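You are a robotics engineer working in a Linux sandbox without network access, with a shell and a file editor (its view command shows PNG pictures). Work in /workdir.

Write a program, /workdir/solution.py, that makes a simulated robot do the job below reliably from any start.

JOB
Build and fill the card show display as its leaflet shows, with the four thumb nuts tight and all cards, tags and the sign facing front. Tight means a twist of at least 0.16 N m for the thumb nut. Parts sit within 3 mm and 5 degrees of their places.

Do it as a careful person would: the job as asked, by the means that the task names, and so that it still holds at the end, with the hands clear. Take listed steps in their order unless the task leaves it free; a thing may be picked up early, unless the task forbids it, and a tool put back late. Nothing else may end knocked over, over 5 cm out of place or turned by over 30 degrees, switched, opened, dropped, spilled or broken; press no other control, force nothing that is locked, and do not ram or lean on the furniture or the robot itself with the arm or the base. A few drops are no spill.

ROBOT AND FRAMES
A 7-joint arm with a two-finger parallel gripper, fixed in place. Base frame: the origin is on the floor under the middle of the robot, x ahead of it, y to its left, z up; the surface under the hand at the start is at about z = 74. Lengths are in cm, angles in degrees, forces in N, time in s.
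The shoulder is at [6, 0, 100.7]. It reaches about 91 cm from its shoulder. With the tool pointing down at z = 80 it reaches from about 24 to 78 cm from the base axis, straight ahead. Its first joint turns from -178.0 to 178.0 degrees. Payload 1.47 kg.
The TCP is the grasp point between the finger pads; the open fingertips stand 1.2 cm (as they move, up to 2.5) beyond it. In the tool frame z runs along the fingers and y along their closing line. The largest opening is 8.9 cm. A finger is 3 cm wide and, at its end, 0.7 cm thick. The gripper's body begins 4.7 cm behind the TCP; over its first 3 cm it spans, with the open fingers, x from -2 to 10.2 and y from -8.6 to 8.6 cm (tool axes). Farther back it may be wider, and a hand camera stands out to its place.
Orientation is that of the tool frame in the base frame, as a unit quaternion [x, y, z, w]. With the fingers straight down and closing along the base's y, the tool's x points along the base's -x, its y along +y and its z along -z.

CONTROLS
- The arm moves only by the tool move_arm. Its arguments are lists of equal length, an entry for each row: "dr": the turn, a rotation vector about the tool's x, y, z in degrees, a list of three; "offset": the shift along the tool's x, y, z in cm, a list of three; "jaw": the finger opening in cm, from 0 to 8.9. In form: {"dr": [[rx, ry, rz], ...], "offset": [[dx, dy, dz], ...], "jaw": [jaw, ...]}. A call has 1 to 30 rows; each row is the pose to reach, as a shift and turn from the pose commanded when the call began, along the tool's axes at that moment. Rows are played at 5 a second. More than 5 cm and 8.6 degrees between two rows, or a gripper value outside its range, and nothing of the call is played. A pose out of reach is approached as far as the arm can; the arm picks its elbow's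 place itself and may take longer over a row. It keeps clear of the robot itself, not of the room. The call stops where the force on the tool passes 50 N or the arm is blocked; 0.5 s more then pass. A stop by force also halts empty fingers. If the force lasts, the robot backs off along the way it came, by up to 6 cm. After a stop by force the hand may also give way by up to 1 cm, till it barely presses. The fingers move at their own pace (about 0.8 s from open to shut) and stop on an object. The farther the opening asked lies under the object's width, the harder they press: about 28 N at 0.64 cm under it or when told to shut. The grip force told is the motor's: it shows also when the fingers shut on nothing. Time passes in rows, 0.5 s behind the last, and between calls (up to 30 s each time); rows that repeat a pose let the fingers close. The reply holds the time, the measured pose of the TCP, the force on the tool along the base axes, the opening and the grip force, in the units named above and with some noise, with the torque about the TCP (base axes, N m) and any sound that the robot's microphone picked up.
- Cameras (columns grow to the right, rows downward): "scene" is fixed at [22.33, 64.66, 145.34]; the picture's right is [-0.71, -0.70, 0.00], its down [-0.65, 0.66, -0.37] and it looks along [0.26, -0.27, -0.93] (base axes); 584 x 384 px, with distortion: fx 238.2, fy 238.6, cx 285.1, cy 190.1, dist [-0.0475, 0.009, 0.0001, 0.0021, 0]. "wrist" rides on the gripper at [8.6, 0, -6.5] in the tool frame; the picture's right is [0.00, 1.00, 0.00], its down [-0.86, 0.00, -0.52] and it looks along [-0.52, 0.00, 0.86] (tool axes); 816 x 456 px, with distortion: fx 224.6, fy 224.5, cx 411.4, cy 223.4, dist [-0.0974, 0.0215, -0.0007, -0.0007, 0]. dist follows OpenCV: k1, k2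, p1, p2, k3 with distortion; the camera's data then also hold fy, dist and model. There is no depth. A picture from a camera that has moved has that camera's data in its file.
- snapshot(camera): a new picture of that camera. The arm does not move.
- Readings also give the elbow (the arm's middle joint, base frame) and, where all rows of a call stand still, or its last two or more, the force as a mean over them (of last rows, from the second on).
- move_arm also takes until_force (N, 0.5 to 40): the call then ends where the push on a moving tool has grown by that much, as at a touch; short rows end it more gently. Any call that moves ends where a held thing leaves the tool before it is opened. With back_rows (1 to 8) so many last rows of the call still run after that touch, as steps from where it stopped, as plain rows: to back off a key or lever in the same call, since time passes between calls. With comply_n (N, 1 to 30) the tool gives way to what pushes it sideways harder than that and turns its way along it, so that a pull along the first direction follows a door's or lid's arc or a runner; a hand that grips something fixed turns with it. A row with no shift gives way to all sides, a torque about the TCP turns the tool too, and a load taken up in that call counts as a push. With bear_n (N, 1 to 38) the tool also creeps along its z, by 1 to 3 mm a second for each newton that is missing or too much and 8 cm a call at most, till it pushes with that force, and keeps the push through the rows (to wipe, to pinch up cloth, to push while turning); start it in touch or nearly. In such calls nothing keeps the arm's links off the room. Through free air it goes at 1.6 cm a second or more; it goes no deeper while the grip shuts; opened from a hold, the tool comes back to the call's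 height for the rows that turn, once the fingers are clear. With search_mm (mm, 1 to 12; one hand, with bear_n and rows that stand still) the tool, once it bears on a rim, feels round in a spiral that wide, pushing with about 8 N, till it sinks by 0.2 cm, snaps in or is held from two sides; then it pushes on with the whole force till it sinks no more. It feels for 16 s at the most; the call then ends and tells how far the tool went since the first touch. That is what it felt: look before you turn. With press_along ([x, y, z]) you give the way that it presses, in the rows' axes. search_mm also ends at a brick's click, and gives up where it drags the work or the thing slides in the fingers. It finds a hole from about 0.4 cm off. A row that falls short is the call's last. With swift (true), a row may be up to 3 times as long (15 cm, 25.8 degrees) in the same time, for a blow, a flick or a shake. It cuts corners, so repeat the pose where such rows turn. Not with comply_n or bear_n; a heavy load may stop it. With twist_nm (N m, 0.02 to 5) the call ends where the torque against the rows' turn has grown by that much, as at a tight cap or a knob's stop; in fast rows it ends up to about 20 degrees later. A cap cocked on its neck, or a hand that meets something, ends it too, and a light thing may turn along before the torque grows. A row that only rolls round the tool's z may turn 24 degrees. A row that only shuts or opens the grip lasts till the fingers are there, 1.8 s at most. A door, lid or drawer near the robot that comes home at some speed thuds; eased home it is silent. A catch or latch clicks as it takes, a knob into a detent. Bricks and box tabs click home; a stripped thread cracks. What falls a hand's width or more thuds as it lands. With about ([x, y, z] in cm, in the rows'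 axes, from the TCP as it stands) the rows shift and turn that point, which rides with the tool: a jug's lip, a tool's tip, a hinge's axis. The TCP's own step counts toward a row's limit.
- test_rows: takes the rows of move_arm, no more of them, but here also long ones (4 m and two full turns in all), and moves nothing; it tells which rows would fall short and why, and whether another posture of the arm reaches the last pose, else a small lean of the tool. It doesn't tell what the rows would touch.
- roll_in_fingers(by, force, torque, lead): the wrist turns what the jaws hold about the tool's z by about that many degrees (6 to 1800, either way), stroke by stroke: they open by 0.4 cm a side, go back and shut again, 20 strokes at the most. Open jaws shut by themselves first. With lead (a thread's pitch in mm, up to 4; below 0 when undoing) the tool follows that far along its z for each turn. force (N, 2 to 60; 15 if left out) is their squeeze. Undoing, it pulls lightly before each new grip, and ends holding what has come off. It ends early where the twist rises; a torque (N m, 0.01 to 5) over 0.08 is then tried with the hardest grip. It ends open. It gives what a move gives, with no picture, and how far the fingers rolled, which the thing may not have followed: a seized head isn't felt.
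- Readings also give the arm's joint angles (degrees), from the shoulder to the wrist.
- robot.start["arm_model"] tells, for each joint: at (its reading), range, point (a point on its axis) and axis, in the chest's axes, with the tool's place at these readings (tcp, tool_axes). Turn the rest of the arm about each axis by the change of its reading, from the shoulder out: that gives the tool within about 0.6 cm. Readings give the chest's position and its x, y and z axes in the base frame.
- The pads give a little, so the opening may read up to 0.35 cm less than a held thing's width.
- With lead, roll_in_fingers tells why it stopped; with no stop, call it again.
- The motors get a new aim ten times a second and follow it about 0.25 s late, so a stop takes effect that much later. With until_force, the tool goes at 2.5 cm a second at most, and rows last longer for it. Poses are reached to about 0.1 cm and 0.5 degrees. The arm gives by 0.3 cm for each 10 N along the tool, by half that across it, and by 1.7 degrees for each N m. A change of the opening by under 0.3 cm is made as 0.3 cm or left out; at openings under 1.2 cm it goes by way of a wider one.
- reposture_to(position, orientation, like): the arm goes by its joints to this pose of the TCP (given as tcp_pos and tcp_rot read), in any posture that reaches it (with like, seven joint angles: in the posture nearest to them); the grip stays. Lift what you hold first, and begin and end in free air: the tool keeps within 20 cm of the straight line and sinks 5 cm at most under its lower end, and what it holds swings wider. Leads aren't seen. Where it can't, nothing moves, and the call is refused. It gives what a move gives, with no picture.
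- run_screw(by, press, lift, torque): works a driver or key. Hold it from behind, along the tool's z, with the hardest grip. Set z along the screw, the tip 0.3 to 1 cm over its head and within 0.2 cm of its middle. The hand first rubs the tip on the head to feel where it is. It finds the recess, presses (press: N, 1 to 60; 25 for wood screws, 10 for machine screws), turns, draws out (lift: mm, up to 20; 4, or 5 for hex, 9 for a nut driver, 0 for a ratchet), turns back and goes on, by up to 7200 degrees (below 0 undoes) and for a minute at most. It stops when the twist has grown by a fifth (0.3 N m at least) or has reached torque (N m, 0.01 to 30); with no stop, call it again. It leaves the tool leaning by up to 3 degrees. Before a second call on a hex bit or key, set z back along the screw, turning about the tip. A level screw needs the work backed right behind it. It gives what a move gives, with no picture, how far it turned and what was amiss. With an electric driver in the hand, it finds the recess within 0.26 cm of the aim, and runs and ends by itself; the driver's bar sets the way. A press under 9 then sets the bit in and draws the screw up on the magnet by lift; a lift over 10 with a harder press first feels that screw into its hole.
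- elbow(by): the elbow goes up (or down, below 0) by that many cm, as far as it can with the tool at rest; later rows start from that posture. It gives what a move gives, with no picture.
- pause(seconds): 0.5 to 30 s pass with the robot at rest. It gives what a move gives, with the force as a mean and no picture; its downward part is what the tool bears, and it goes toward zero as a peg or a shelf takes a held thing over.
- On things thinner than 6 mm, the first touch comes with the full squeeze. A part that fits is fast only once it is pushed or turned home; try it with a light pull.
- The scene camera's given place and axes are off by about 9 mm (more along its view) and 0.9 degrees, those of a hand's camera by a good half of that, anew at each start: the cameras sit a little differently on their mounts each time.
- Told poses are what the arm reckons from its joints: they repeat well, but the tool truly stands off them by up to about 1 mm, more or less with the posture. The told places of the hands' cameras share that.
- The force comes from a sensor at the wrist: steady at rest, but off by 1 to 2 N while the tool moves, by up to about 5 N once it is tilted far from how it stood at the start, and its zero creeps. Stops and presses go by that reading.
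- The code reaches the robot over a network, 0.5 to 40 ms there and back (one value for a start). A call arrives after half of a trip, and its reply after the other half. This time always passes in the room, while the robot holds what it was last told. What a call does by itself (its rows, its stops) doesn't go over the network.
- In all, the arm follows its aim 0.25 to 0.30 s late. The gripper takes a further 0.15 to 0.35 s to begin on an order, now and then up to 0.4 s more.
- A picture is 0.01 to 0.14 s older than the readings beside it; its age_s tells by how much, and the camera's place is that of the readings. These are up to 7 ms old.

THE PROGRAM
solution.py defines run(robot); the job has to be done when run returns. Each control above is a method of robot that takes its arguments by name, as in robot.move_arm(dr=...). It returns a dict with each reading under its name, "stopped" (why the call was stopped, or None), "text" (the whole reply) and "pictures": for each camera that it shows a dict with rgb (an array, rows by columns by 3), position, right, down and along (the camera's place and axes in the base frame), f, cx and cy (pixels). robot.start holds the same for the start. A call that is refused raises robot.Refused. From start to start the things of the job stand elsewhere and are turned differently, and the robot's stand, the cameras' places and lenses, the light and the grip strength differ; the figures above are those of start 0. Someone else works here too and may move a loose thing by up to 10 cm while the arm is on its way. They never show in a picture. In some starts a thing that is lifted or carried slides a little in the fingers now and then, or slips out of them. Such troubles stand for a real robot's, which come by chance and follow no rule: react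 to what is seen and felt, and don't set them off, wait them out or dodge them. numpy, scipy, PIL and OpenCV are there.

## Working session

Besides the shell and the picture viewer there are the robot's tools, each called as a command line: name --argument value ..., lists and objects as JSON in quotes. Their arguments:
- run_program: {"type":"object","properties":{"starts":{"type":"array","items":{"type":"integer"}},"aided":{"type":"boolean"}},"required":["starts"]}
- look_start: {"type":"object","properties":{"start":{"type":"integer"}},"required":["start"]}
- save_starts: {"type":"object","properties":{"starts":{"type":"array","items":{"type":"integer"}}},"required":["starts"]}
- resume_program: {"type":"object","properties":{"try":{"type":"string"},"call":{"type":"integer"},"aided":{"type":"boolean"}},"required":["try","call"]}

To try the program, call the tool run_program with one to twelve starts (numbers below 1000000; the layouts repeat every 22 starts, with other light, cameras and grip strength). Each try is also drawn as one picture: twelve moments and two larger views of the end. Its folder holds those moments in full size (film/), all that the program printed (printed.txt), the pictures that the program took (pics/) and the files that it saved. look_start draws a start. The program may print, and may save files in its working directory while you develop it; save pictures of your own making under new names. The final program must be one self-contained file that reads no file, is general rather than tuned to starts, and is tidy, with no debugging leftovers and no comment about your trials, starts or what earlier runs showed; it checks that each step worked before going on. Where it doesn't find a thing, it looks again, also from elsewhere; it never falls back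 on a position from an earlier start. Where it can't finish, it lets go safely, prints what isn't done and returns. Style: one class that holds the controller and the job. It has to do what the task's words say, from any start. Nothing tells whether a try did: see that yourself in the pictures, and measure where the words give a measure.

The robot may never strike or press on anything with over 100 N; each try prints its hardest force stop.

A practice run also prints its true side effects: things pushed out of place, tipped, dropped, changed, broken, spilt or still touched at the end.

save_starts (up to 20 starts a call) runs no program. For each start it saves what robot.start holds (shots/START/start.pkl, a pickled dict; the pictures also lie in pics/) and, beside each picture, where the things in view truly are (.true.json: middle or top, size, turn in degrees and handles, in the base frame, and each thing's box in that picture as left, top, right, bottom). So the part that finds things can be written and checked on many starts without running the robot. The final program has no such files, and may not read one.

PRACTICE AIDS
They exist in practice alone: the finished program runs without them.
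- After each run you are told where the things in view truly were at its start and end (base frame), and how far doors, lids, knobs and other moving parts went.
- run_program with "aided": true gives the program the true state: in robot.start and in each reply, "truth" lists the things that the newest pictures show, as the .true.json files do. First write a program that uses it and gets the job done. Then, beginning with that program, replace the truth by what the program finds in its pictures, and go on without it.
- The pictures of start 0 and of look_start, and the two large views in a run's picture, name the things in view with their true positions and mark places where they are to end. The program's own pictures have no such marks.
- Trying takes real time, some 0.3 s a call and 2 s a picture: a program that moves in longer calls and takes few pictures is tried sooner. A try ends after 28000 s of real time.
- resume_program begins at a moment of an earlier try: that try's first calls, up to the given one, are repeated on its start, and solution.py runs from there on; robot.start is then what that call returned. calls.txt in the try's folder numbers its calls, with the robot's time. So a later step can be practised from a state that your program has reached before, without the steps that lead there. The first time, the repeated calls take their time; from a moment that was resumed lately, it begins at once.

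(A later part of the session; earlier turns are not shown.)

```bash
cd /workdir; ls; ls src dev; cat src/10_head.py src/20_shapes.py
```

```text
dev
pics
runs
shots
solution.py
src
start0
view
dev:
base.py
build.sh
cam.py
debug.py
delta0.npy
leaf.py
m1.py
m2.py
m3.py
m4.py
main.py
meas.py
mont.py
off.py
overview.py
overview.txt
overview2.py
t.py

src:
10_head.py
20_shapes.py
30_motion.py
40_vision.py
"""Builds and fills the card show display as its leaflet shows.

Lengths are in cm, angles in degrees, poses are 4 x 4 matrices. Every part is a small model of
edges and boxes. Its origin is the middle of its foot, x runs along it, z is up, and its front
faces -y. The models are fitted to pictures of the hand camera, both where the parts stand and
while they are held, so each part is aimed at its seat from what one picture shows of the two.
"""
import itertools
from types import SimpleNamespace

import cv2
import numpy as np
from numpy.linalg import inv, norm
from scipy import fft
from scipy.optimize import linear_sum_assignment
from scipy.spatial.transform import Rotation

X, Y, Z = np.eye(3)

OPEN = 8.9
TABLE = 74.0
SURVEY_HEIGHT = 110.0
ARM_SPAN = 64.0
TRAY_TOP = 0.9
PLINTH_TOP = 2.2
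SLOT_DEPTH = 1.6
SIDE_DEPTH = 1.6
HOLDER_DEPTH = {"side": 1.2, "card": 1.6, "tag": 1.2, "sign": 1.2}

SIZES = {
    "plinth": (30.0, 20.0, 2.2), "side": (9.0, 1.2, 7.6), "rail": (28.4, 2.8, 2.2),
    "nut": (2.5, 2.5, 1.5), "card": (8.0, 0.6, 13.6), "tag": (3.4, 0.3, 4.2),
    "sign": (11.0, 0.3, 3.0),
}
STUDS = ((-3.0, 3.6), (3.0, 7.6))
STUD_LENGTH = 3.2
STUD_SPAN = 12.8
CARD_HOLDERS = [(-6.2, -11.5 + 4.6 * i) for i in range(6)]
TAG_HOLDERS = [(5.8, -11.5 + 6.0 * i) for i in range(3)]
SIGN_HOLDER = (5.6, 8.5)
SIDE_HOLDERS = [(-2.0, -7.0), (-2.0, 7.0)]
COLOURS = {
    "red card": (190, 35, 40), "blue card": (35, 65, 160), "yellow card": (210, 185, 35),
    "green card": (40, 130, 60), "purple card": (105, 45, 150), "orange card": (210, 105, 35),
    "teal tag": (50, 165, 150), "pink tag": (225, 115, 165), "white tag": (200, 200, 195),
}

# The leaflet's steps: the part, its kind, what carries it, and its x and y there.
STEPS = (
    ("left side", "side", "plinth", -STUD_SPAN, 4.2),
    ("right side", "side", "plinth", STUD_SPAN, 4.2),
    ("lower rail", "rail", "plinth", 0.0, 1.2),
    ("lower left nut", "nut", "lower rail", -STUD_SPAN, 0.0),
    ("lower right nut", "nut", "lower rail", STUD_SPAN, 0.0),
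    ("upper rail", "rail", "plinth", 0.0, 7.2),
    ("upper left nut", "nut", "upper rail", -STUD_SPAN, 0.0),
    ("upper right nut", "nut", "upper rail", STUD_SPAN, 0.0),
    ("teal tag", "tag", "upper rail", 0.0, 0.0),
    ("pink tag", "tag", "lower rail", 0.0, 0.0),
    ("white tag", "tag", "plinth", 0.0, -4.5),
    ("sign", "sign", "plinth", 0.0, -8.2),
    ("blue card", "card", "plinth", 6.5, -4.5),
    ("red card", "card", "plinth", -6.5, -4.5),
    ("green card", "card", "lower rail", 6.5, 0.0),
    ("yellow card", "card", "lower rail", -6.5, 0.0),
    ("orange card", "card", "upper rail", 6.5, 0.0),
    ("purple card", "card", "upper rail", -6.5, 0.0),
)


class DisplayBuilder:
    """The controller and the job. A step that can't go on raises RuntimeError."""

    def __init__(self, robot):
        self.robot = robot
        self.now = robot.start
        self.jaw = OPEN
        self.table = TABLE
        self.shapes = self.make_shapes()
        self.things = []
        self.named = {}
        self.held = None
        self.grip = None
        self.mount_error = np.eye(4)
        self.read_arm(robot.start)

    # ------------------------------------------------------------------ poses

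    @staticmethod
    def pose(x=0.0, y=0.0, z=0.0, yaw=0.0, pitch=0.0, roll=0.0):
        matrix = np.eye(4)
        matrix[:3, :3] = Rotation.from_euler("ZYX", [yaw, pitch, roll], degrees=True).as_matrix()
        matrix[:3, 3] = x, y, z
        return matrix

    @staticmethod
    def twists(steps):
        """Poses for rows of a shift and a rotation vector."""
        steps = np.asarray(steps, float)
        matrices = np.tile(np.eye(4), steps.shape[:-1] + (1, 1))
        matrices[..., :3, :3] = Rotation.from_rotvec(steps[..., 3:], degrees=True).as_matrix()
        matrices[..., :3, 3] = steps[..., :3]
        return matrices

    @staticmethod
    def between(start, goal):
        """The shift and the rotation vector from one pose to another, in the first one's axes."""
        step = inv(start) @ goal
        return np.r_[step[:3, 3], Rotation.from_matrix(step[:3, :3]).as_rotvec(degrees=True)]

    @staticmethod
    def carry(pose, points):
        return points @ pose[:3, :3].T + pose[:3, 3]

    @staticmethod
    def shifted(pose, shift):
        moved = pose.copy()
        moved[:3, 3] += shift
        return moved

    @staticmethod
    def wrap(angle):
        return (angle + 180.0) % 360.0 - 180.0

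    @staticmethod
    def yaw_of(pose):
        return np.degrees(np.arctan2(pose[1, 0], pose[0, 0]))

    def hand(self, point, heading, tilt=0.0):
        """A tool pose that points down, the camera facing heading; tilt lifts the camera."""
        return self.pose(*point, heading, tilt) @ self.pose(pitch=180.0)

    @staticmethod
    def heading_of(tool):
        return np.degrees(np.arctan2(-tool[0, 1], tool[1, 1]))

    # ------------------------------------------------------------------ models
    # An edge sample is a row of: point, direction, the normals of its two faces, the widths of
    # these faces, and 1 where the first face is known to be the brighter side.

    @staticmethod
    def line(start, end, first, second, widths, bright=0.0):
        start, end = np.array(start, float), np.array(end, float)
        length = norm(end - start)
        count = int(np.clip(length / 0.3, 1, 8 + length))
        along = 0.5 + ((np.arange(count) + 0.5) / count - 0.5) * max(0.3, 1.0 - 0.2 / length)
        rest = np.r_[(end - start) / length, first, second, widths, bright]
        return np.c_[start + along[:, None] * (end - start), np.tile(rest, (count, 1))]

    def box_edges(self, low, high):
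        corners, size, axes = np.array([low, high], float), np.subtract(high, low), np.eye(3)
        edges = []
        for along, a, b in itertools.product(range(3), (0, 1), (0, 1)):
            i, j = (along + 1) % 3, (along + 2) % 3
            ends = corners.copy()
            ends[:, i], ends[:, j] = corners[a, i], corners[b, j]
            edges.append(self.line(*ends, axes[i] * (2 * a - 1), axes[j] * (2 * b - 1),
                                   (size[j], size[i])))
        return np.vstack(edges)

    def slot_edges(self, x, y, z, length, width):
        middle, edges = np.array([x, y, z]), []
        for along, across in ((length * X / 2, width * Y / 2), (width * Y / 2, length * X / 2)):
            for side in (across, -across):
                edges.append(self.line(middle + side - along, middle + side + along, Z,
                                       -side / norm(side), (9.0, 9.0), 1.0))
        return np.vstack(edges)

    @staticmethod
    def ring_edges(x, z, radius, count, up=1.0, hole=False):
        angles = np.linspace(0.0, 2 * np.pi, count, endpoint=False)
        out = np.c_[np.cos(angles), np.sin(angles), np.zeros(count)]
        return np.c_[out * radius + [x, 0.0, z], np.cross(Z, out), np.tile(up * Z, (count, 1)),
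                     -out if hole else out,
                     np.tile([9.0, 9.0, 1.0] if hole else [radius, 1.5, 0.0], (count, 1))]

    def side_edges(self):
        outline = [(-4.5, 0.0), (-4.5, 3.6), (1.5, 3.6), (1.5, 7.6), (4.5, 7.6), (4.5, 0.0)]
        corners = np.array([(x, 0.0, z) for x, z in outline])
        runs = np.roll(corners, -1, axis=0) - corners
        lengths = norm(runs, axis=1)
        normals = np.cross(runs, Y) / lengths[:, None]
        edges = []
        for i, corner in enumerate(corners):
            for face in (Y, -Y):
                edges.append(self.line(corner + 0.6 * face, corner + runs[i] + 0.6 * face,
                                       normals[i], face, (1.2, 3.0)))
            if i != 2:
                edges.append(self.line(corner - 0.6 * Y, corner + 0.6 * Y, normals[i],
                                       normals[i - 1], (lengths[i], lengths[i - 1])))
        return np.vstack(edges)

    def make_shapes(self):
        """Each kind's edges, solid boxes and round posts (x, foot, top, radius)."""
        def block(size, x=0.0, y=0.0, z=0.0):
            return (x - size[0] / 2, y - size[1] / 2, z), (x + size[0] / 2, y + size[1] / 2, z + size[2])

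        def shape(boxes, more=(), posts=(), outline=None):
            edges = [self.box_edges(*box) for box in boxes] if outline is None else [outline]
            return SimpleNamespace(edges=np.vstack(edges + list(more)), posts=posts,
                                   boxes=np.array(boxes, float))

        def row(y):
            return [self.slot_edges(x, y, 2.2, length, width)
                    for x, length, width in ((-6.5, 8.14, 0.74), (0.0, 3.54, 0.42), (6.5, 8.14, 0.74))]

        shapes = {kind: shape([block(SIZES[kind])]) for kind in ("card", "tag", "sign")}
        shapes["plinth"] = shape(
            [block(SIZES["plinth"])],
            row(-4.5) + [self.slot_edges(0.0, -8.2, 2.2, 11.14, 0.42)]
            + [self.slot_edges(x, 4.2, 2.2, 1.3, 9.1) for x in (-STUD_SPAN, STUD_SPAN)])
        shapes["rail"] = shape(
            [block(SIZES["rail"])],
            row(0.0) + [self.ring_edges(x, 2.2, 0.37, 12, hole=True) for x in (-STUD_SPAN, STUD_SPAN)])
        shapes["side"] = shape(
            [block((9.0, 1.2, 3.6)), block((3.0, 1.2, 7.6), 3.0)]
            + [block((0.5, 0.5, STUD_LENGTH), x, z=z) for x, z in STUDS],
            posts=[(x, z, z + STUD_LENGTH, 0.29) for x, z in STUDS], outline=self.side_edges())
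        shapes["nut"] = shape(
            [block((1.8, 1.8, 1.5))],
            [self.ring_edges(0.0, 0.0, 1.25, 28, up=-1.0), self.ring_edges(0.0, 1.5, 0.3, 14, hole=True)],
            posts=[(0.0, 0.0, 1.5, 1.25)], outline=self.ring_edges(0.0, 1.5, 1.25, 28))
        board = block((24.0, 30.0, TRAY_TOP))
        shapes["kit tray"] = shape(
            [board] + [block((2.8, 10.6, 1.2), x, y, TRAY_TOP) for x, y in SIDE_HOLDERS])
        shapes["card tray"] = shape(
            [board, block((10.0, 27.0, 1.6), -6.2, 0.0, TRAY_TOP),
             block((12.4, 1.9, 1.2), *SIGN_HOLDER, TRAY_TOP)]
            + [block((5.0, 1.9, 1.2), x, y, TRAY_TOP) for x, y in TAG_HOLDERS])
        shapes["leaflet"] = shape([block((42.4, 0.1, 30.0))])
        return shapes

    @staticmethod
    def fingertip(opening):
        """How far the fingertips stand beyond the TCP; the fingers swing on 5.5 cm links."""
        return np.sqrt(5.5 ** 2 - (opening / 2 - 0.9) ** 2) - 3.0

    def hand_boxes(self, opening):
        """The fingers, the gripper's body, the wrist and, last, the camera, in the tool's axes."""
        tip, half = self.fingertip(opening), opening / 2
        boxes = []
        for wide, thick, back, front in ((1.55, 0.75, 1.9, 0.0), (1.55, 1.1, 3.8, 1.9),
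                                         (1.9, 2.1, 5.2, 3.6), (1.9, 3.5, 7.0, 5.0)):
            boxes.append(((-wide, half, tip - back), (wide, half + thick, tip - front)))
            boxes.append(((-wide, -half - thick, tip - back), (wide, -half, tip - front)))
        return np.array(boxes + [((-3.9, -5.6, -15.0), (3.9, 5.6, -6.9)),
                                 ((-4.8, -4.8, -29.0), (4.8, 4.8, -15.0)),
                                 ((4.0, -2.8, -11.0), (10.6, 2.8, -4.7))])

    def new_thing(self, kind, pose, name=None):
        return SimpleNamespace(kind=kind, shape=self.shapes[kind], pose=pose, name=name,
                               carrier=None)

    def add_thing(self, thing, name=None):
        self.things.append(thing)
        if name:
            thing.name = name
            self.named[name] = thing
        return thing

    def standing(self, *but):
        """The known things that are not in the hand."""
        return [t for t in self.things if t is not self.held and all(t is not b for b in but)]

    def solids(self, placed):
        """Middles, axes and half sizes of the boxes of some (boxes, pose) pairs."""
        middles = np.vstack([self.carry(pose, boxes.mean(1)) for boxes, pose in placed])
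        axes = np.vstack([np.tile(pose[:3, :3], (len(boxes), 1, 1)) for boxes, pose in placed])
        halves = np.vstack([(boxes[:, 1] - boxes[:, 0]) / 2 for boxes, _ in placed])
        return middles, axes, halves

    def clearance(self, tools, opening, load=None, but=()):
        """The least gap between the hand with its load (boxes, grip) and the known things."""
        slab = np.array([((-150.0, -150.0, -9.0), (150.0, 150.0, 0.0))])
        world = [(t.shape.boxes, t.pose) for t in self.standing(*but)]
        middle, axes, half = self.solids(world + [(slab, self.pose(z=self.table))])
        own = self.solids([(self.hand_boxes(opening), np.eye(4))] + ([load] if load else []))
        gaps = []
        for tool in tools:
            own_axes = tool[:3, :3] @ own[1]
            apart = middle[None] - self.carry(tool, own[0])[:, None]
            cosines = np.abs(np.einsum("aki,bkj->abij", own_axes, axes))
            first = (np.abs(np.einsum("aki,abk->abi", own_axes, apart)) - own[2][:, None]
                     - np.einsum("abij,bj->abi", cosines, half))
            second = (np.abs(np.einsum("bkj,abk->abj", axes, apart)) - half[None]
                      - np.einsum("abij,ai->abj", cosines, own[2]))
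            gaps.append(np.maximum(first.max(2), second.max(2)).min())
        return np.array(gaps)
```

```bash
cd /workdir; cat src/30_motion.py; cat dev/debug.py dev/build.sh dev/off.py
```

```text
    # ------------------------------------------------------------------ the arm

    def read_arm(self, start):
        model, chest = start["arm_model"], np.eye(4)
        chest[:3, :3], chest[:3, 3] = np.transpose(start["chest axes"]), start["chest position"]
        self.rest_angles = np.array(model["at"], float)
        self.joint_points = self.carry(chest, np.array(model["point"], float))
        self.joint_axes = np.array(model["axis"], float) @ chest[:3, :3].T
        self.joint_axes /= norm(self.joint_axes, axis=1)[:, None]
        tool = self.pose(*model["tcp"])
        tool[:3, :3] = Rotation.from_matrix(np.transpose(model["tool_axes"])).as_matrix()
        self.rest_tool = chest @ tool
        self.shoulder = self.joint_points[1]
        wrist = self.carry(inv(self.rest_tool), self.joint_points[5])
        self.wrist_back, self.wrist_aside = -wrist[2], norm(wrist[:2])

    def forward(self, angles):
        """The tool's pose at these joint angles, and its change per radian of each joint."""
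        turns = Rotation.from_rotvec(self.joint_axes * (angles - self.rest_angles)[:, None],
                                     degrees=True).as_matrix()
        chain, points, axes = np.eye(4), [], []
        for turn, point, axis in zip(turns, self.joint_points, self.joint_axes):
            points.append(self.carry(chain, point))
            axes.append(chain[:3, :3] @ axis)
            link = np.eye(4)
            link[:3, :3], link[:3, 3] = turn, point - turn @ point
            chain = chain @ link
        tool, axes = chain @ self.rest_tool, np.array(axes)
        return tool, np.vstack([np.cross(axes, tool[:3, 3] - np.array(points)).T, 30.0 * axes.T])

    def posture(self, tool):
        """Joint angles for a tool pose with the elbow up, or None."""
        if self.stretch(tool) > ARM_SPAN:
            return None
        angles = np.array([self.bearing(tool), 12.0, 0.0, 105.0, 0.0, 80.0, self.wrist_roll(tool)])
        ease = np.array([1.0, 1.0, 0.05, 1.0, 1.0, 1.0, 1.0])
        for _ in range(60):
            reached, slopes = self.forward(angles)
            turn = Rotation.from_matrix(tool[:3, :3] @ reached[:3, :3].T).as_rotvec()
            miss = np.r_[tool[:3, 3] - reached[:3, 3], 30.0 * turn]
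            if norm(miss) < 0.05:
                return self.wrap(angles)
            slopes = slopes * ease
            step = np.degrees(ease * (slopes.T @ np.linalg.solve(slopes @ slopes.T + np.eye(6), miss)))
            angles = angles + step * min(1.0, 15.0 / np.abs(step).max())
            angles[3] = np.clip(angles[3], 30.0, 165.0)
        return None

    def stretch(self, tool):
        """How far the wrist is from the shoulder at a tool pose."""
        x, y, z = (self.shoulder - tool[:3, 3]) @ tool[:3, :3]
        return np.hypot(np.hypot(x, y) - self.wrist_aside, z + self.wrist_back)

    def bearing(self, pose):
        x, y = pose[:2, 3] - self.shoulder[:2]
        return np.degrees(np.arctan2(y, x))

    def distance(self, pose):
        return norm(pose[:2, 3] - self.shoulder[:2])

    def around(self, bearing, distance, height):
        angle = np.radians(bearing)
        return np.r_[self.shoulder[:2] + distance * np.array([np.cos(angle), np.sin(angle)]), height]

    def wrist_roll(self, tool):
        """About what the last joint reads at a tool pose; it is 0 with the camera facing in."""
        return self.wrap(self.bearing(tool) - self.heading_of(tool) - 180.0)

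    def within_reach(self, tool, span=ARM_SPAN - 0.5):
        """The pose, drawn in toward the robot as far as the arm needs."""
        inward = -(self.around(self.bearing(tool), 1.0, 0.0) - self.around(0.0, 0.0, 0.0))
        while self.stretch(tool) > span and self.distance(tool) > 25.0:
            tool = self.shifted(tool, 0.25 * inward)
        return tool

    # ------------------------------------------------------------------ motion

    def tool(self):
        pose = self.pose(*self.now["tcp_pos"])
        pose[:3, :3] = Rotation.from_quat(self.now["tcp_rot"]).as_matrix()
        return pose

    def opening(self):
        return self.now["gripper_width"]

    def call(self, control, **arguments):
        try:
            reply = getattr(self.robot, control)(**arguments)
        except self.robot.Refused as refusal:
            raise RuntimeError(f"{control} was refused: {refusal}") from refusal
        if "tcp_pos" in reply:
            self.now = reply
        return reply

    def rows(self, steps, **options):
        """Plays rows of a shift and a turn; tells whether something stopped them."""
        steps = np.asarray(steps, float)
        reply = self.call("move_arm", offset=steps[:, :3].tolist(), dr=steps[:, 3:].tolist(),
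                          jaw=[float(self.jaw)] * len(steps), **options)
        return bool(reply["stopped"])

    def follow(self, way, **options):
        """Moves through closely spaced poses; tells whether something stopped the arm."""
        way = list(way) + [way[-1]]
        while way:
            start, steps = self.tool(), []
            while way and len(steps) < 30:
                step = self.between(start, way[0])
                last = steps[-1] if steps else np.zeros(6)
                if steps and norm(step[3:]) > 150.0:
                    break
                excess = max(norm((step - last)[:3]) / 4.5, norm((step - last)[3:]) / 8.2)
                if excess > 1.0:
                    step = last + (step - last) / np.ceil(excess)
                else:
                    way.pop(0)
                steps.append(step)
            if self.rows(steps, **options):
                return True
            if way and norm(self.between(self.tool(), start @ self.twists(steps[-1]))[:3]) > 3.0:
                return True
        return False

    def straight(self, start, goal, pace=2.0):
        step = self.between(start, goal)
        count = int(np.ceil(max(norm(step[:3]) / pace, norm(step[3:]) / 6.0, 1.0)))
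        return list(start @ self.twists(np.outer(np.arange(1, count + 1) / count, step)))

    def move(self, goal, pace=2.0, **options):
        return self.follow(self.straight(self.tool(), goal, pace), **options)

    def home_in(self, goal, shift=0.025, turn=0.13):
        """Takes out what the arm is off its goal, in free air."""
        for _ in range(5):
            miss = self.between(self.tool(), goal)
            if norm(miss[:3]) < shift and norm(miss[3:]) < turn:
                return
            if self.move(goal):
                raise RuntimeError("the hand met something")
        if norm(self.between(self.tool(), goal)[:3]) > 0.3:
            raise RuntimeError("the arm doesn't reach its goal")

    def slide(self, shift, pace, **options):
        """Shifts the tool from its commanded pose, so that a contact stays as it is."""
        shift = self.tool()[:3, :3].T @ shift
        count = int(np.clip(np.ceil(norm(shift) / pace), 1, 29))
        parts = np.minimum(np.arange(1, count + 2) / count, 1.0)
        return self.rows(np.outer(parts, np.r_[shift, 0.0, 0.0, 0.0]), **options)

    def set_jaw(self, opening):
        self.jaw = opening
        self.rows(np.zeros((2, 6)))

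    def load(self):
        return None if self.held is None else (self.held.shape.boxes, self.grip)

    def arc(self, start, goal, turn):
        """Poses round the robot from start to goal while the heading changes by turn."""
        ends = np.array([[self.bearing(p), self.distance(p), p[2, 3]] for p in (start, goal)])
        heading = self.heading_of(start)
        lean = self.pose(yaw=-heading) @ self.shifted(start, -start[:3, 3])
        last_lean = self.pose(yaw=-heading - turn) @ self.shifted(goal, -goal[:3, 3])
        tip = self.between(lean, last_lean)
        length = norm((ends[1] - ends[0]) * [np.radians(ends[:, 1].max()), 1.0, 1.0])
        count = int(np.ceil(max(length / 3.0, (abs(turn) + norm(tip)) / 7.0, 1.0)))
        return [self.pose(*self.around(*(ends[0] + part * (ends[1] - ends[0]))), heading + part * turn)
                @ lean @ self.twists(part * tip) for part in np.arange(1, count + 1) / count]

    def route(self, goal):
        """The simplest way to goal that keeps the hand and its load clear of the known things."""
        start, angles = self.tool(), self.posture(goal)
        if angles is None:
            raise RuntimeError("a place is out of reach")
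        rolls = [joint + self.wrap(self.wrist_roll(tool) - joint)
                 for tool, joint in ((start, self.now["joint angles"][6]), (goal, angles[6]))]
        turn = self.bearing(goal) - self.bearing(start) - (rolls[1] - rolls[0])
        opening = max(self.jaw, self.opening())
        end_gaps = self.clearance([start, goal], opening, self.load())
        options = itertools.product((0.0, 4.0, 9.0, 14.0, 20.0, 26.0), *[(0.0, 7.0, -7.0, 14.0, -14.0)] * 2)
        best = None
        for rise, *asides in sorted(options, key=lambda o: o[0] + 1.5 * (abs(o[1]) + abs(o[2]))):
            height = max(start[2, 3], goal[2, 3]) + rise
            if height > 122.0 and rise:
                continue
            first, last = [self.shifted(tool, aside * self.pose(yaw=self.heading_of(tool))[:3, 0])
                           for tool, aside in zip((start, goal), asides)]
            stops = [start, first] + [self.shifted(p, (height - p[2, 3]) * Z) for p in (first, last)]
            stops = [start] + [self.within_reach(p, ARM_SPAN) for p in stops[1:] + [last]] + [goal]
            way = []
            for leg, (a, b) in enumerate(zip(stops, stops[1:])):
                if leg == 2:
                    way += self.arc(a, b, turn)
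                elif norm(a - b) > 0.01:
                    way += self.straight(a, b, 2.5) + [b] * (leg < 2)
            way = [self.within_reach(p, ARM_SPAN) for p in way]
            points = np.array([p[:3, 3] for p in way])
            wanted = np.minimum.reduce([np.full(len(way), 2.0)] + [
                gap - 0.15 + 0.1 * norm(points - tool[:3, 3], axis=1)
                for gap, tool in zip(end_gaps, (start, goal))])
            gaps = self.clearance(way, opening, self.load())
            lack = (wanted - gaps).max()
            if lack <= 0.0:
                return way
            if gaps.min() > min(0.5, end_gaps.min() - 0.15) and (best is None or lack < best[0]):
                best = lack, way
        if best is None:
            raise RuntimeError("no free way to the next place")
        return best[1]

    def travel(self, goal):
        if self.follow(self.route(goal)):
            raise RuntimeError("the arm was stopped on its way")
        self.home_in(goal, 0.25, 1.0)

    def unwind(self, bearing):
        """Puts the arm in its plain elbow-up posture, high above the table."""
        start = self.tool()
        self.move(self.within_reach(self.shifted(start, max(0.0, SURVEY_HEIGHT - start[2, 3]) * Z)), 3.0)
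        goal = self.hand(self.around(bearing, 50.0, SURVEY_HEIGHT), bearing + 180.0, 20.0)
        self.call("reposture_to", position=goal[:3, 3].tolist(), like=self.posture(goal).tolist(),
                  orientation=Rotation.from_matrix(goal[:3, :3]).as_quat().tolist())



import pickle, time, os, sys, traceback
class Dbg(DisplayBuilder):
    nview=0
    def log(s,*a):
        with open('log.txt','a') as f: print('[%.0f]'%s.now['clock'],*[np.array2string(x,precision=2,suppress_small=True,max_line_width=250) if isinstance(x,np.ndarray) else (round(float(x),3) if isinstance(x,(float,np.floating)) else x) for x in a],file=f)
    ncall=0
    def call(s,control,**a):
        try: r=super().call(control,**a)
        except RuntimeError as e:
            with open('rec.pkl','ab') as f: pickle.dump((control,a,str(e)),f)
            raise
        s.ncall+=1
        with open('rec.pkl','ab') as f:
            if s.ncall==1: pickle.dump(dict(s.robot.start),f)
            pickle.dump((control,a,dict(r)),f)
        with open('calls.log','a') as f:
            print(s.ncall,control,sys._getframe(2).f_code.co_name,{k:(v if k not in('dr','offset','jaw') else (len(v),np.round(v[-1],2).tolist())) for k,v in a.items()},'|',' ; '.join(l for l in r['text'].split('\n') if not l.startswith(('chest','elbow','joints allow'))),file=f)
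        return r
#!/bin/bash
# usage: build.sh [extra dev file]
cd /workdir; cat src/*.py > dev/main.py
if [ -n "$1" ]; then cat dev/main.py dev/debug.py "$@" > solution.py; else cp dev/main.py solution.py; fi
python3 -c "import ast;ast.parse(open('solution.py').read())"
import sys,pickle,json,time; sys.path.insert(0,'/workdir/dev')
import os; os.system('cat /workdir/src/*.py > /workdir/dev/main.py')
from main import *
np.set_printoptions(precision=2,suppress=True,linewidth=200)
class Fake:
    class Refused(Exception): pass
    def __init__(s,st): s.start=st
MOUNT=np.eye(4); MOUNT[:3,:3]=np.array([[0,1,0],[-.856,0,-.517],[-.517,0,.856]]).T; MOUNT[:3,3]=[8.625,0,-6.455]
def mk(s): return DisplayBuilder(Fake(pickle.load(open(f'/workdir/shots/{s%22}/start.pkl','rb'))))
def vw(b,path):
    v=b.make_view(pickle.load(open(path,'rb'))['pictures']['wrist']); v.tool=v.told@inv(MOUNT); return v
def truth(s):
    th={}
    for c in ('scene','wrist'):
        for t in json.load(open(f'/workdir/shots/{s%22}/pics/000_{c}.true.json'))['things']: th[(t['name'],tuple(t['centre']))]=t
    return list(th.values())
def draw(b,view,things,size=(800,450),crop=None):
    U=[];G=[]
    for t in things:
        P,uv,n,br=b.seen_edges(t,view)
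        if len(P):
            o,c=b.nearest_edges(view,uv,n,br,1.5); U.append(uv); G.append((abs(o)<.8)&(c>view.faint))
    U=np.vstack(U+[np.zeros((0,2))]);G=np.hstack(G+[[]])
    lo,hi=(np.maximum(U.min(0)-12,0),np.minimum(U.max(0)+12,[816,456])) if len(U) and crop is None else (np.array([0,0]),np.array([816,456])) if crop in (None,'all') else (np.array(crop[:2]),np.array(crop[2:]))
    k=min(size[0]/(hi[0]-lo[0]),size[1]/(hi[1]-lo[1]))
    im=cv2.warpAffine(np.clip(view.image[...,::-1],0,255).astype(np.uint8),np.array([[k,0,-k*lo[0]],[0,k,-k*lo[1]]],float),size,flags=cv2.INTER_CUBIC)
    for a,g in zip(U,G): cv2.circle(im,tuple(np.round((a-lo)*k).astype(int)),1,(0,255,0) if g else (0,0,255),-1)
    return im
def sheet(ims,cols=2,name='a'):
    ims=list(ims)
    while len(ims)%cols: ims.append(ims[0]*0)
    cv2.imwrite(f'/workdir/view/{name}.png',np.vstack([np.hstack(ims[i:i+cols]) for i in range(0,len(ims),cols)]))
```

```bash
cd /workdir; cat src/40_vision.py
```

```text
    # ------------------------------------------------------------------ pictures

    def look(self):
        """A picture of the hand camera, taken at rest."""
        self.call("pause", seconds=0.5)
        return self.make_view(self.call("snapshot", camera="wrist")["pictures"]["wrist"])

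    def make_view(self, picture):
        told = self.pose(*picture["position"])
        told[:3, :3] = Rotation.from_matrix(
            np.transpose([picture[axis] for axis in ("right", "down", "along")])).as_matrix()
        image = cv2.GaussianBlur(np.asarray(picture["rgb"], np.float32), (0, 0), 0.6)
        grain = np.median(norm(image[1:, ::4] - image[:-1, ::4], axis=2))
        return SimpleNamespace(
            told=told, image=image, faint=max(4.0, 2.2 * grain), edge_maps={},
            focal=np.array([picture["f"], picture.get("fy", picture["f"])]),
            middle=np.array([picture["cx"], picture["cy"]]), dist=picture.get("dist", np.zeros(5)),
            tool=self.tool(), opening=self.opening(), held=self.held, grip=self.grip)

    def camera(self, view):
        return view.told @ self.mount_error

    def project(self, view, points):
        """Pixels of points; those beside or behind the camera land far outside the picture."""
        local = self.carry(inv(self.camera(view)), points)
        depth = np.maximum(local[..., 2], 1e-6)
        x, y = local[..., 0] / depth, local[..., 1] / depth
        k1, k2, p1, p2, k3 = view.dist
        r2 = np.minimum(x * x + y * y, 5.0)
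        scale = 1.0 + r2 * (k1 + r2 * (k2 + r2 * k3))
        bent = np.stack([x * scale + 2 * p1 * x * y + p2 * (r2 + 2 * x * x),
                         y * scale + p1 * (r2 + 2 * y * y) + 2 * p2 * x * y], -1)
        return np.where((r2 < 5.0)[..., None], bent * view.focal + view.middle, -1e4)

    @staticmethod
    def sample(image, pixels):
        pixels = np.asarray(pixels, np.float32)
        return cv2.remap(image, pixels[..., 0], pixels[..., 1], cv2.INTER_LINEAR)

    def hidden(self, view, points, thing):
        """Which points the hand, the thing itself or other known things hide."""
        placed = [(self.hand_boxes(view.opening)[:-1], view.tool), (thing.shape.boxes, thing.pose)]
        placed += [(t.shape.boxes, view.tool @ view.grip if t is view.held else t.pose)
                   for t in self.things if t is not thing]
        middle, axes, half = self.solids(placed)
        half = half - 0.03
        half[:len(placed[0][0])] += [0.15, 0.06, 0.15]
        eye = np.einsum("bki,bk->bi", axes, self.camera(view)[:3, 3] - middle)[:, None]
        rays = (points[None] - middle[:, None]) @ axes - eye
        rays[np.abs(rays) < 1e-9] = 1e-9
        near, far = (-half[:, None] - eye) / rays, (half[:, None] - eye) / rays
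        enter, leave = np.minimum(near, far).max(2), np.maximum(near, far).min(2)
        return ((enter < leave) & (enter < 1.0) & (enter > 0.0)).any(0)

    def seen_edges(self, thing, view):
        """A thing's edge samples that a view shows: points, pixels, normals and bright sides."""
        eye = self.carry(inv(thing.pose), self.camera(view)[:3, 3])
        edges = [thing.shape.edges]
        for x, foot, top, radius in thing.shape.posts:
            toward = (eye - x * X) * [1.0, 1.0, 0.0]
            span = max(norm(toward), 1.01 * radius)
            toward, cosine = toward / span, radius / span
            for side in (1.0, -1.0):
                rim = x * X + radius * (cosine * toward
                                        + side * np.sqrt(1 - cosine ** 2) * np.cross(Z, toward))
                edges.append(self.line(rim + foot * Z, rim + top * Z, toward, -toward, (9.0, 9.0)))
        edges = np.vstack(edges)
        sight = eye - edges[:, :3]
        span = norm(sight, axis=1)
        facing = np.c_[(sight * edges[:, 6:9]).sum(1), (sight * edges[:, 9:12]).sum(1)] / span[:, None]
        thin = (facing * edges[:, 12:14]).min(1) * view.focal[0] / span < 2.5
        endwise = np.abs((sight * edges[:, 3:6]).sum(1)) / span > 0.985
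        edges = edges[(facing.max(1) > 0.02) & ~((facing.min(1) > 0.0) & thin) & ~endwise]
        points = self.carry(thing.pose, edges[:, :3])
        pixels = self.project(view, points)
        keep = ((pixels > 4.0) & (pixels < np.array(view.image.shape[1::-1]) - 5.0)).all(1)
        keep[keep] = ~self.hidden(view, points[keep], thing)
        edges, points, pixels = edges[keep], points[keep], pixels[keep]
        along = self.project(view, points + 0.01 * edges[:, 3:6] @ thing.pose[:3, :3].T) - pixels
        normals = along[:, ::-1] * [-1.0, 1.0] / np.maximum(norm(along, axis=1), 1e-9)[:, None]
        outward = self.project(view, points + 0.01 * edges[:, 9:12] @ thing.pose[:3, :3].T) - pixels
        return points, pixels, normals, -np.sign((outward * normals).sum(1)) * edges[:, 14]

    def nearest_edges(self, view, pixels, normals, bright, radius):
        """How far along each normal the picture has an edge, and that edge's contrast."""
        steps = np.arange(-radius - 1.0, radius + 1.01, 0.25)
        lines = pixels[:, None] + steps[None, :, None] * normals[:, None]
        along = (normals[:, ::-1] * [-1.0, 1.0])[:, None]
        profiles = sum(self.sample(view.image, lines + k * along) for k in (-1.0, 0.0, 1.0)) / 3.0
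        slopes, steps = profiles[:, 4:] - profiles[:, :-4], steps[2:-2]
        contrast = norm(slopes, axis=2) * (slopes.sum(2) * bright[:, None] >= 0.0)
        inner = contrast[:, 1:-1]
        peaks = inner * ((inner >= contrast[:, 2:]) & (inner > contrast[:, :-2]))
        best = (np.sqrt(peaks) * np.exp(-0.85 * (steps[1:-1] / radius) ** 2)).argmax(1)
        index = np.arange(len(best))
        before, peak, after = (contrast[index, best + k] for k in range(3))
        nudge = np.clip(0.5 * (before - after) / np.minimum(before - 2 * peak + after, -1e-6), -0.5, 0.5)
        return steps[best + 1] + 0.25 * nudge, peaks[index, best]

    @staticmethod
    def edge_field(image, faint, blur):
        """Edge strength (at most 1) and doubled edge direction, as two channels."""
        gx, gy = (cv2.Sobel(image, cv2.CV_32F, *order, scale=0.125) for order in ((1, 0), (0, 1)))
        xx, yy, xy = (cv2.GaussianBlur(product.sum(2), (0, 0), 0.7) for product in (gx * gx, gy * gy, gx * gy))
        field = np.dstack([xx - yy, 2 * xy]) / (xx + yy + (1.5 * faint) ** 2)[..., None]
        return cv2.GaussianBlur(field.astype(np.float32), (0, 0), blur)

    # ------------------------------------------------------------------ fitting

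    def sweep(self, thing, views, reach, count, about=None, blur=1.0):
        """Moves a thing to the best pose on a grid of shifts and turns of the frame about."""
        about = thing.pose if about is None else about
        grid = [np.linspace(-r, r, n) if r else [0.0] for r, n in zip(reach, count)]
        steps = np.stack(np.meshgrid(*grid, indexing="ij"), -1).reshape(-1, 6)
        moves = about @ self.twists(steps) @ inv(about)
        score, total = np.zeros(len(moves)), 1
        for view in views:
            points, _, normals, _ = self.seen_edges(thing, view)
            skip = 1 + len(points) // 150
            points, normals = points[::skip], normals[::skip]
            if blur not in view.edge_maps:
                view.edge_maps[blur] = self.edge_field(view.image, view.faint, blur)
            doubled = np.c_[normals[:, 0] ** 2 - normals[:, 1] ** 2, 2 * normals.prod(1)]
            total += len(points)
            for first in range(0, len(moves) * bool(len(points)), 2000):
                part = moves[first:first + 2000]
                moved = points @ part[:, :3, :3].transpose(0, 2, 1) + part[:, None, :3, 3]
                found = self.sample(view.edge_maps[blur], self.project(view, moved))
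                score[first:first + 2000] += (found * doubled).sum((1, 2))
        score = score / total - 0.01 * norm(steps / np.maximum(reach, 1e-6), axis=1)
        thing.pose = moves[score.argmax()] @ thing.pose

    def fit(self, thing, views, spread, about=None, radii=(2.5, 1.5, 1.5), calibrate=False):
        """Fits a thing's pose to its edges; spread is how far it may be off in the frame about."""
        about = thing.pose.copy() if about is None else about
        spread = np.r_[spread, [0.8] * 3 * calibrate, [1.0] * 3 * calibrate]
        first_pose, first_error, state = thing.pose, self.mount_error, np.zeros(len(spread))
        for radius in radii:
            slopes, misses, weights = [np.zeros((0, len(state)))], [[]], [[]]
            for view in views:
                points, pixels, normals, bright = self.seen_edges(thing, view)
                if not len(points):
                    continue
                offsets, contrast = self.nearest_edges(view, pixels, normals, bright, radius)
                pull = np.stack([((self.project(view, points + 0.01 * axis) - pixels) * normals).sum(1)
                                 for axis in (X, Y, Z)], 1) / 0.01
                columns = []
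                for frame, sign in [(about, 1.0)] + [(self.camera(view), -1.0)] * calibrate:
                    local, arm = sign * pull @ frame[:3, :3], self.carry(inv(frame), points)
                    columns += [local, np.radians(np.cross(arm, local))]
                slopes.append(np.hstack(columns))
                misses.append(offsets)
                weights.append((contrast > view.faint) * np.minimum(1.0, contrast / 25.0) / 0.6 ** 2)
            slopes, misses, weights = np.vstack(slopes), np.hstack(misses), np.hstack(weights)
            step = np.zeros(len(state))
            for softness in (0.6, 0.35, 0.25):
                trust = weights / (1.0 + ((misses - slopes @ step) / (softness * radius)) ** 2)
                step = np.linalg.solve(slopes.T @ (slopes * trust[:, None]) + np.diag(spread ** -2.0),
                                       slopes.T @ (trust * misses) - state / spread ** 2)
            state += step
            thing.pose = about @ self.twists(state[:6]) @ inv(about) @ first_pose
            if calibrate:
                self.mount_error = first_error @ self.twists(state[6:])
        return self.support(thing, views)

    def support(self, thing, views):
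        """The share of a thing's visible edges that the pictures bear out."""
        found, total = 0.0, 0
        for view in views:
            points, pixels, normals, bright = self.seen_edges(thing, view)
            if len(points):
                offsets, contrast = self.nearest_edges(view, pixels, normals, bright, 1.5)
                _, crosswise = self.nearest_edges(view, pixels, normals[:, ::-1] * [-1.0, 1.0],
                                                  0.0 * bright, 0.5)
                found += ((np.abs(offsets) < 0.8) & (contrast > np.maximum(view.faint, 1.5 * crosswise))).sum()
                total += len(points)
        return found / max(total, 20)

    def spots(self, shape, foot, views, middle, radius, turns, cell, count):
        """The likeliest poses of a shape that stands at height foot, from its top's edges."""
        top = shape.boxes[0, 1, 2]
        edges = shape.edges[(np.abs(shape.edges[:, 2] - top) < 0.01) & (np.abs(shape.edges[:, 5]) < 0.1)]
        size = fft.next_fast_len(int(2 * (radius + norm(edges[:, :2], axis=1).max()) / cell) + 2)
        ticks = (np.arange(2 * size) - size - 0.5) * cell / 2
        ground = np.stack(np.broadcast_arrays(middle[0] + ticks[None], middle[1] + ticks[:, None],
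                                              foot + top), -1)
        spectra = []
        for view in views:
            pixels = self.project(view, ground)
            inside = self.sample(np.ones(view.image.shape[:2], np.float32), pixels) > 0.99
            field = self.edge_field(self.sample(view.image, pixels), view.faint, 1.2)
            field *= cv2.erode(inside.astype(np.uint8), np.ones((9, 9), np.uint8))[..., None]
            field = cv2.resize(field, (size, size), interpolation=cv2.INTER_AREA)
            spectra.append(fft.fft2(field[..., 0] + 1j * field[..., 1]))
        best, best_turn = np.full((size, size), -1.0), np.zeros((size, size))
        for turn in turns:
            turned = self.pose(yaw=turn)[:2, :2].T
            cells = np.rint(edges[:, :2] @ turned / cell).astype(int) % size
            template = np.zeros((size, size), np.complex64)
            np.add.at(template, (cells[:, 1], cells[:, 0]), -((edges[:, 3:5] @ turned) @ [1, 1j]) ** 2)
            template = np.conj(fft.fft2(template))
            for spectrum in spectra:
                score = fft.ifft2(spectrum * template).real
                best_turn[score > best] = turn
                best = np.maximum(best, score)
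        ticks = (np.arange(size) - size / 2) * cell
        best[np.hypot(ticks[None], ticks[:, None]) > radius] = -1.0
        poses = []
        for _ in range(count):
            row, column = np.unravel_index(best.argmax(), best.shape)
            poses.append(self.pose(middle[0] + ticks[column], middle[1] + ticks[row], foot,
                                   best_turn[row, column]))
            best[np.hypot(ticks[None] - ticks[column], ticks[:, None] - ticks[row]) < 5 * cell] = -1.0
        return poses

    def settle(self, thing, views, slack=0.6, turn=3.0):
        """Refits an upright thing that is within slack and turn of where it is thought to be."""
        count = 2 * int(np.ceil(slack / 0.15)) + 1
        self.sweep(thing, views, (slack, slack, 0, 0, 0, turn), (count, count, 1, 1, 1, 2 * int(turn) + 1))
        return self.fit(thing, views, (0.3, 0.3, 0.04, 0.1, 0.1, 2.0))
```

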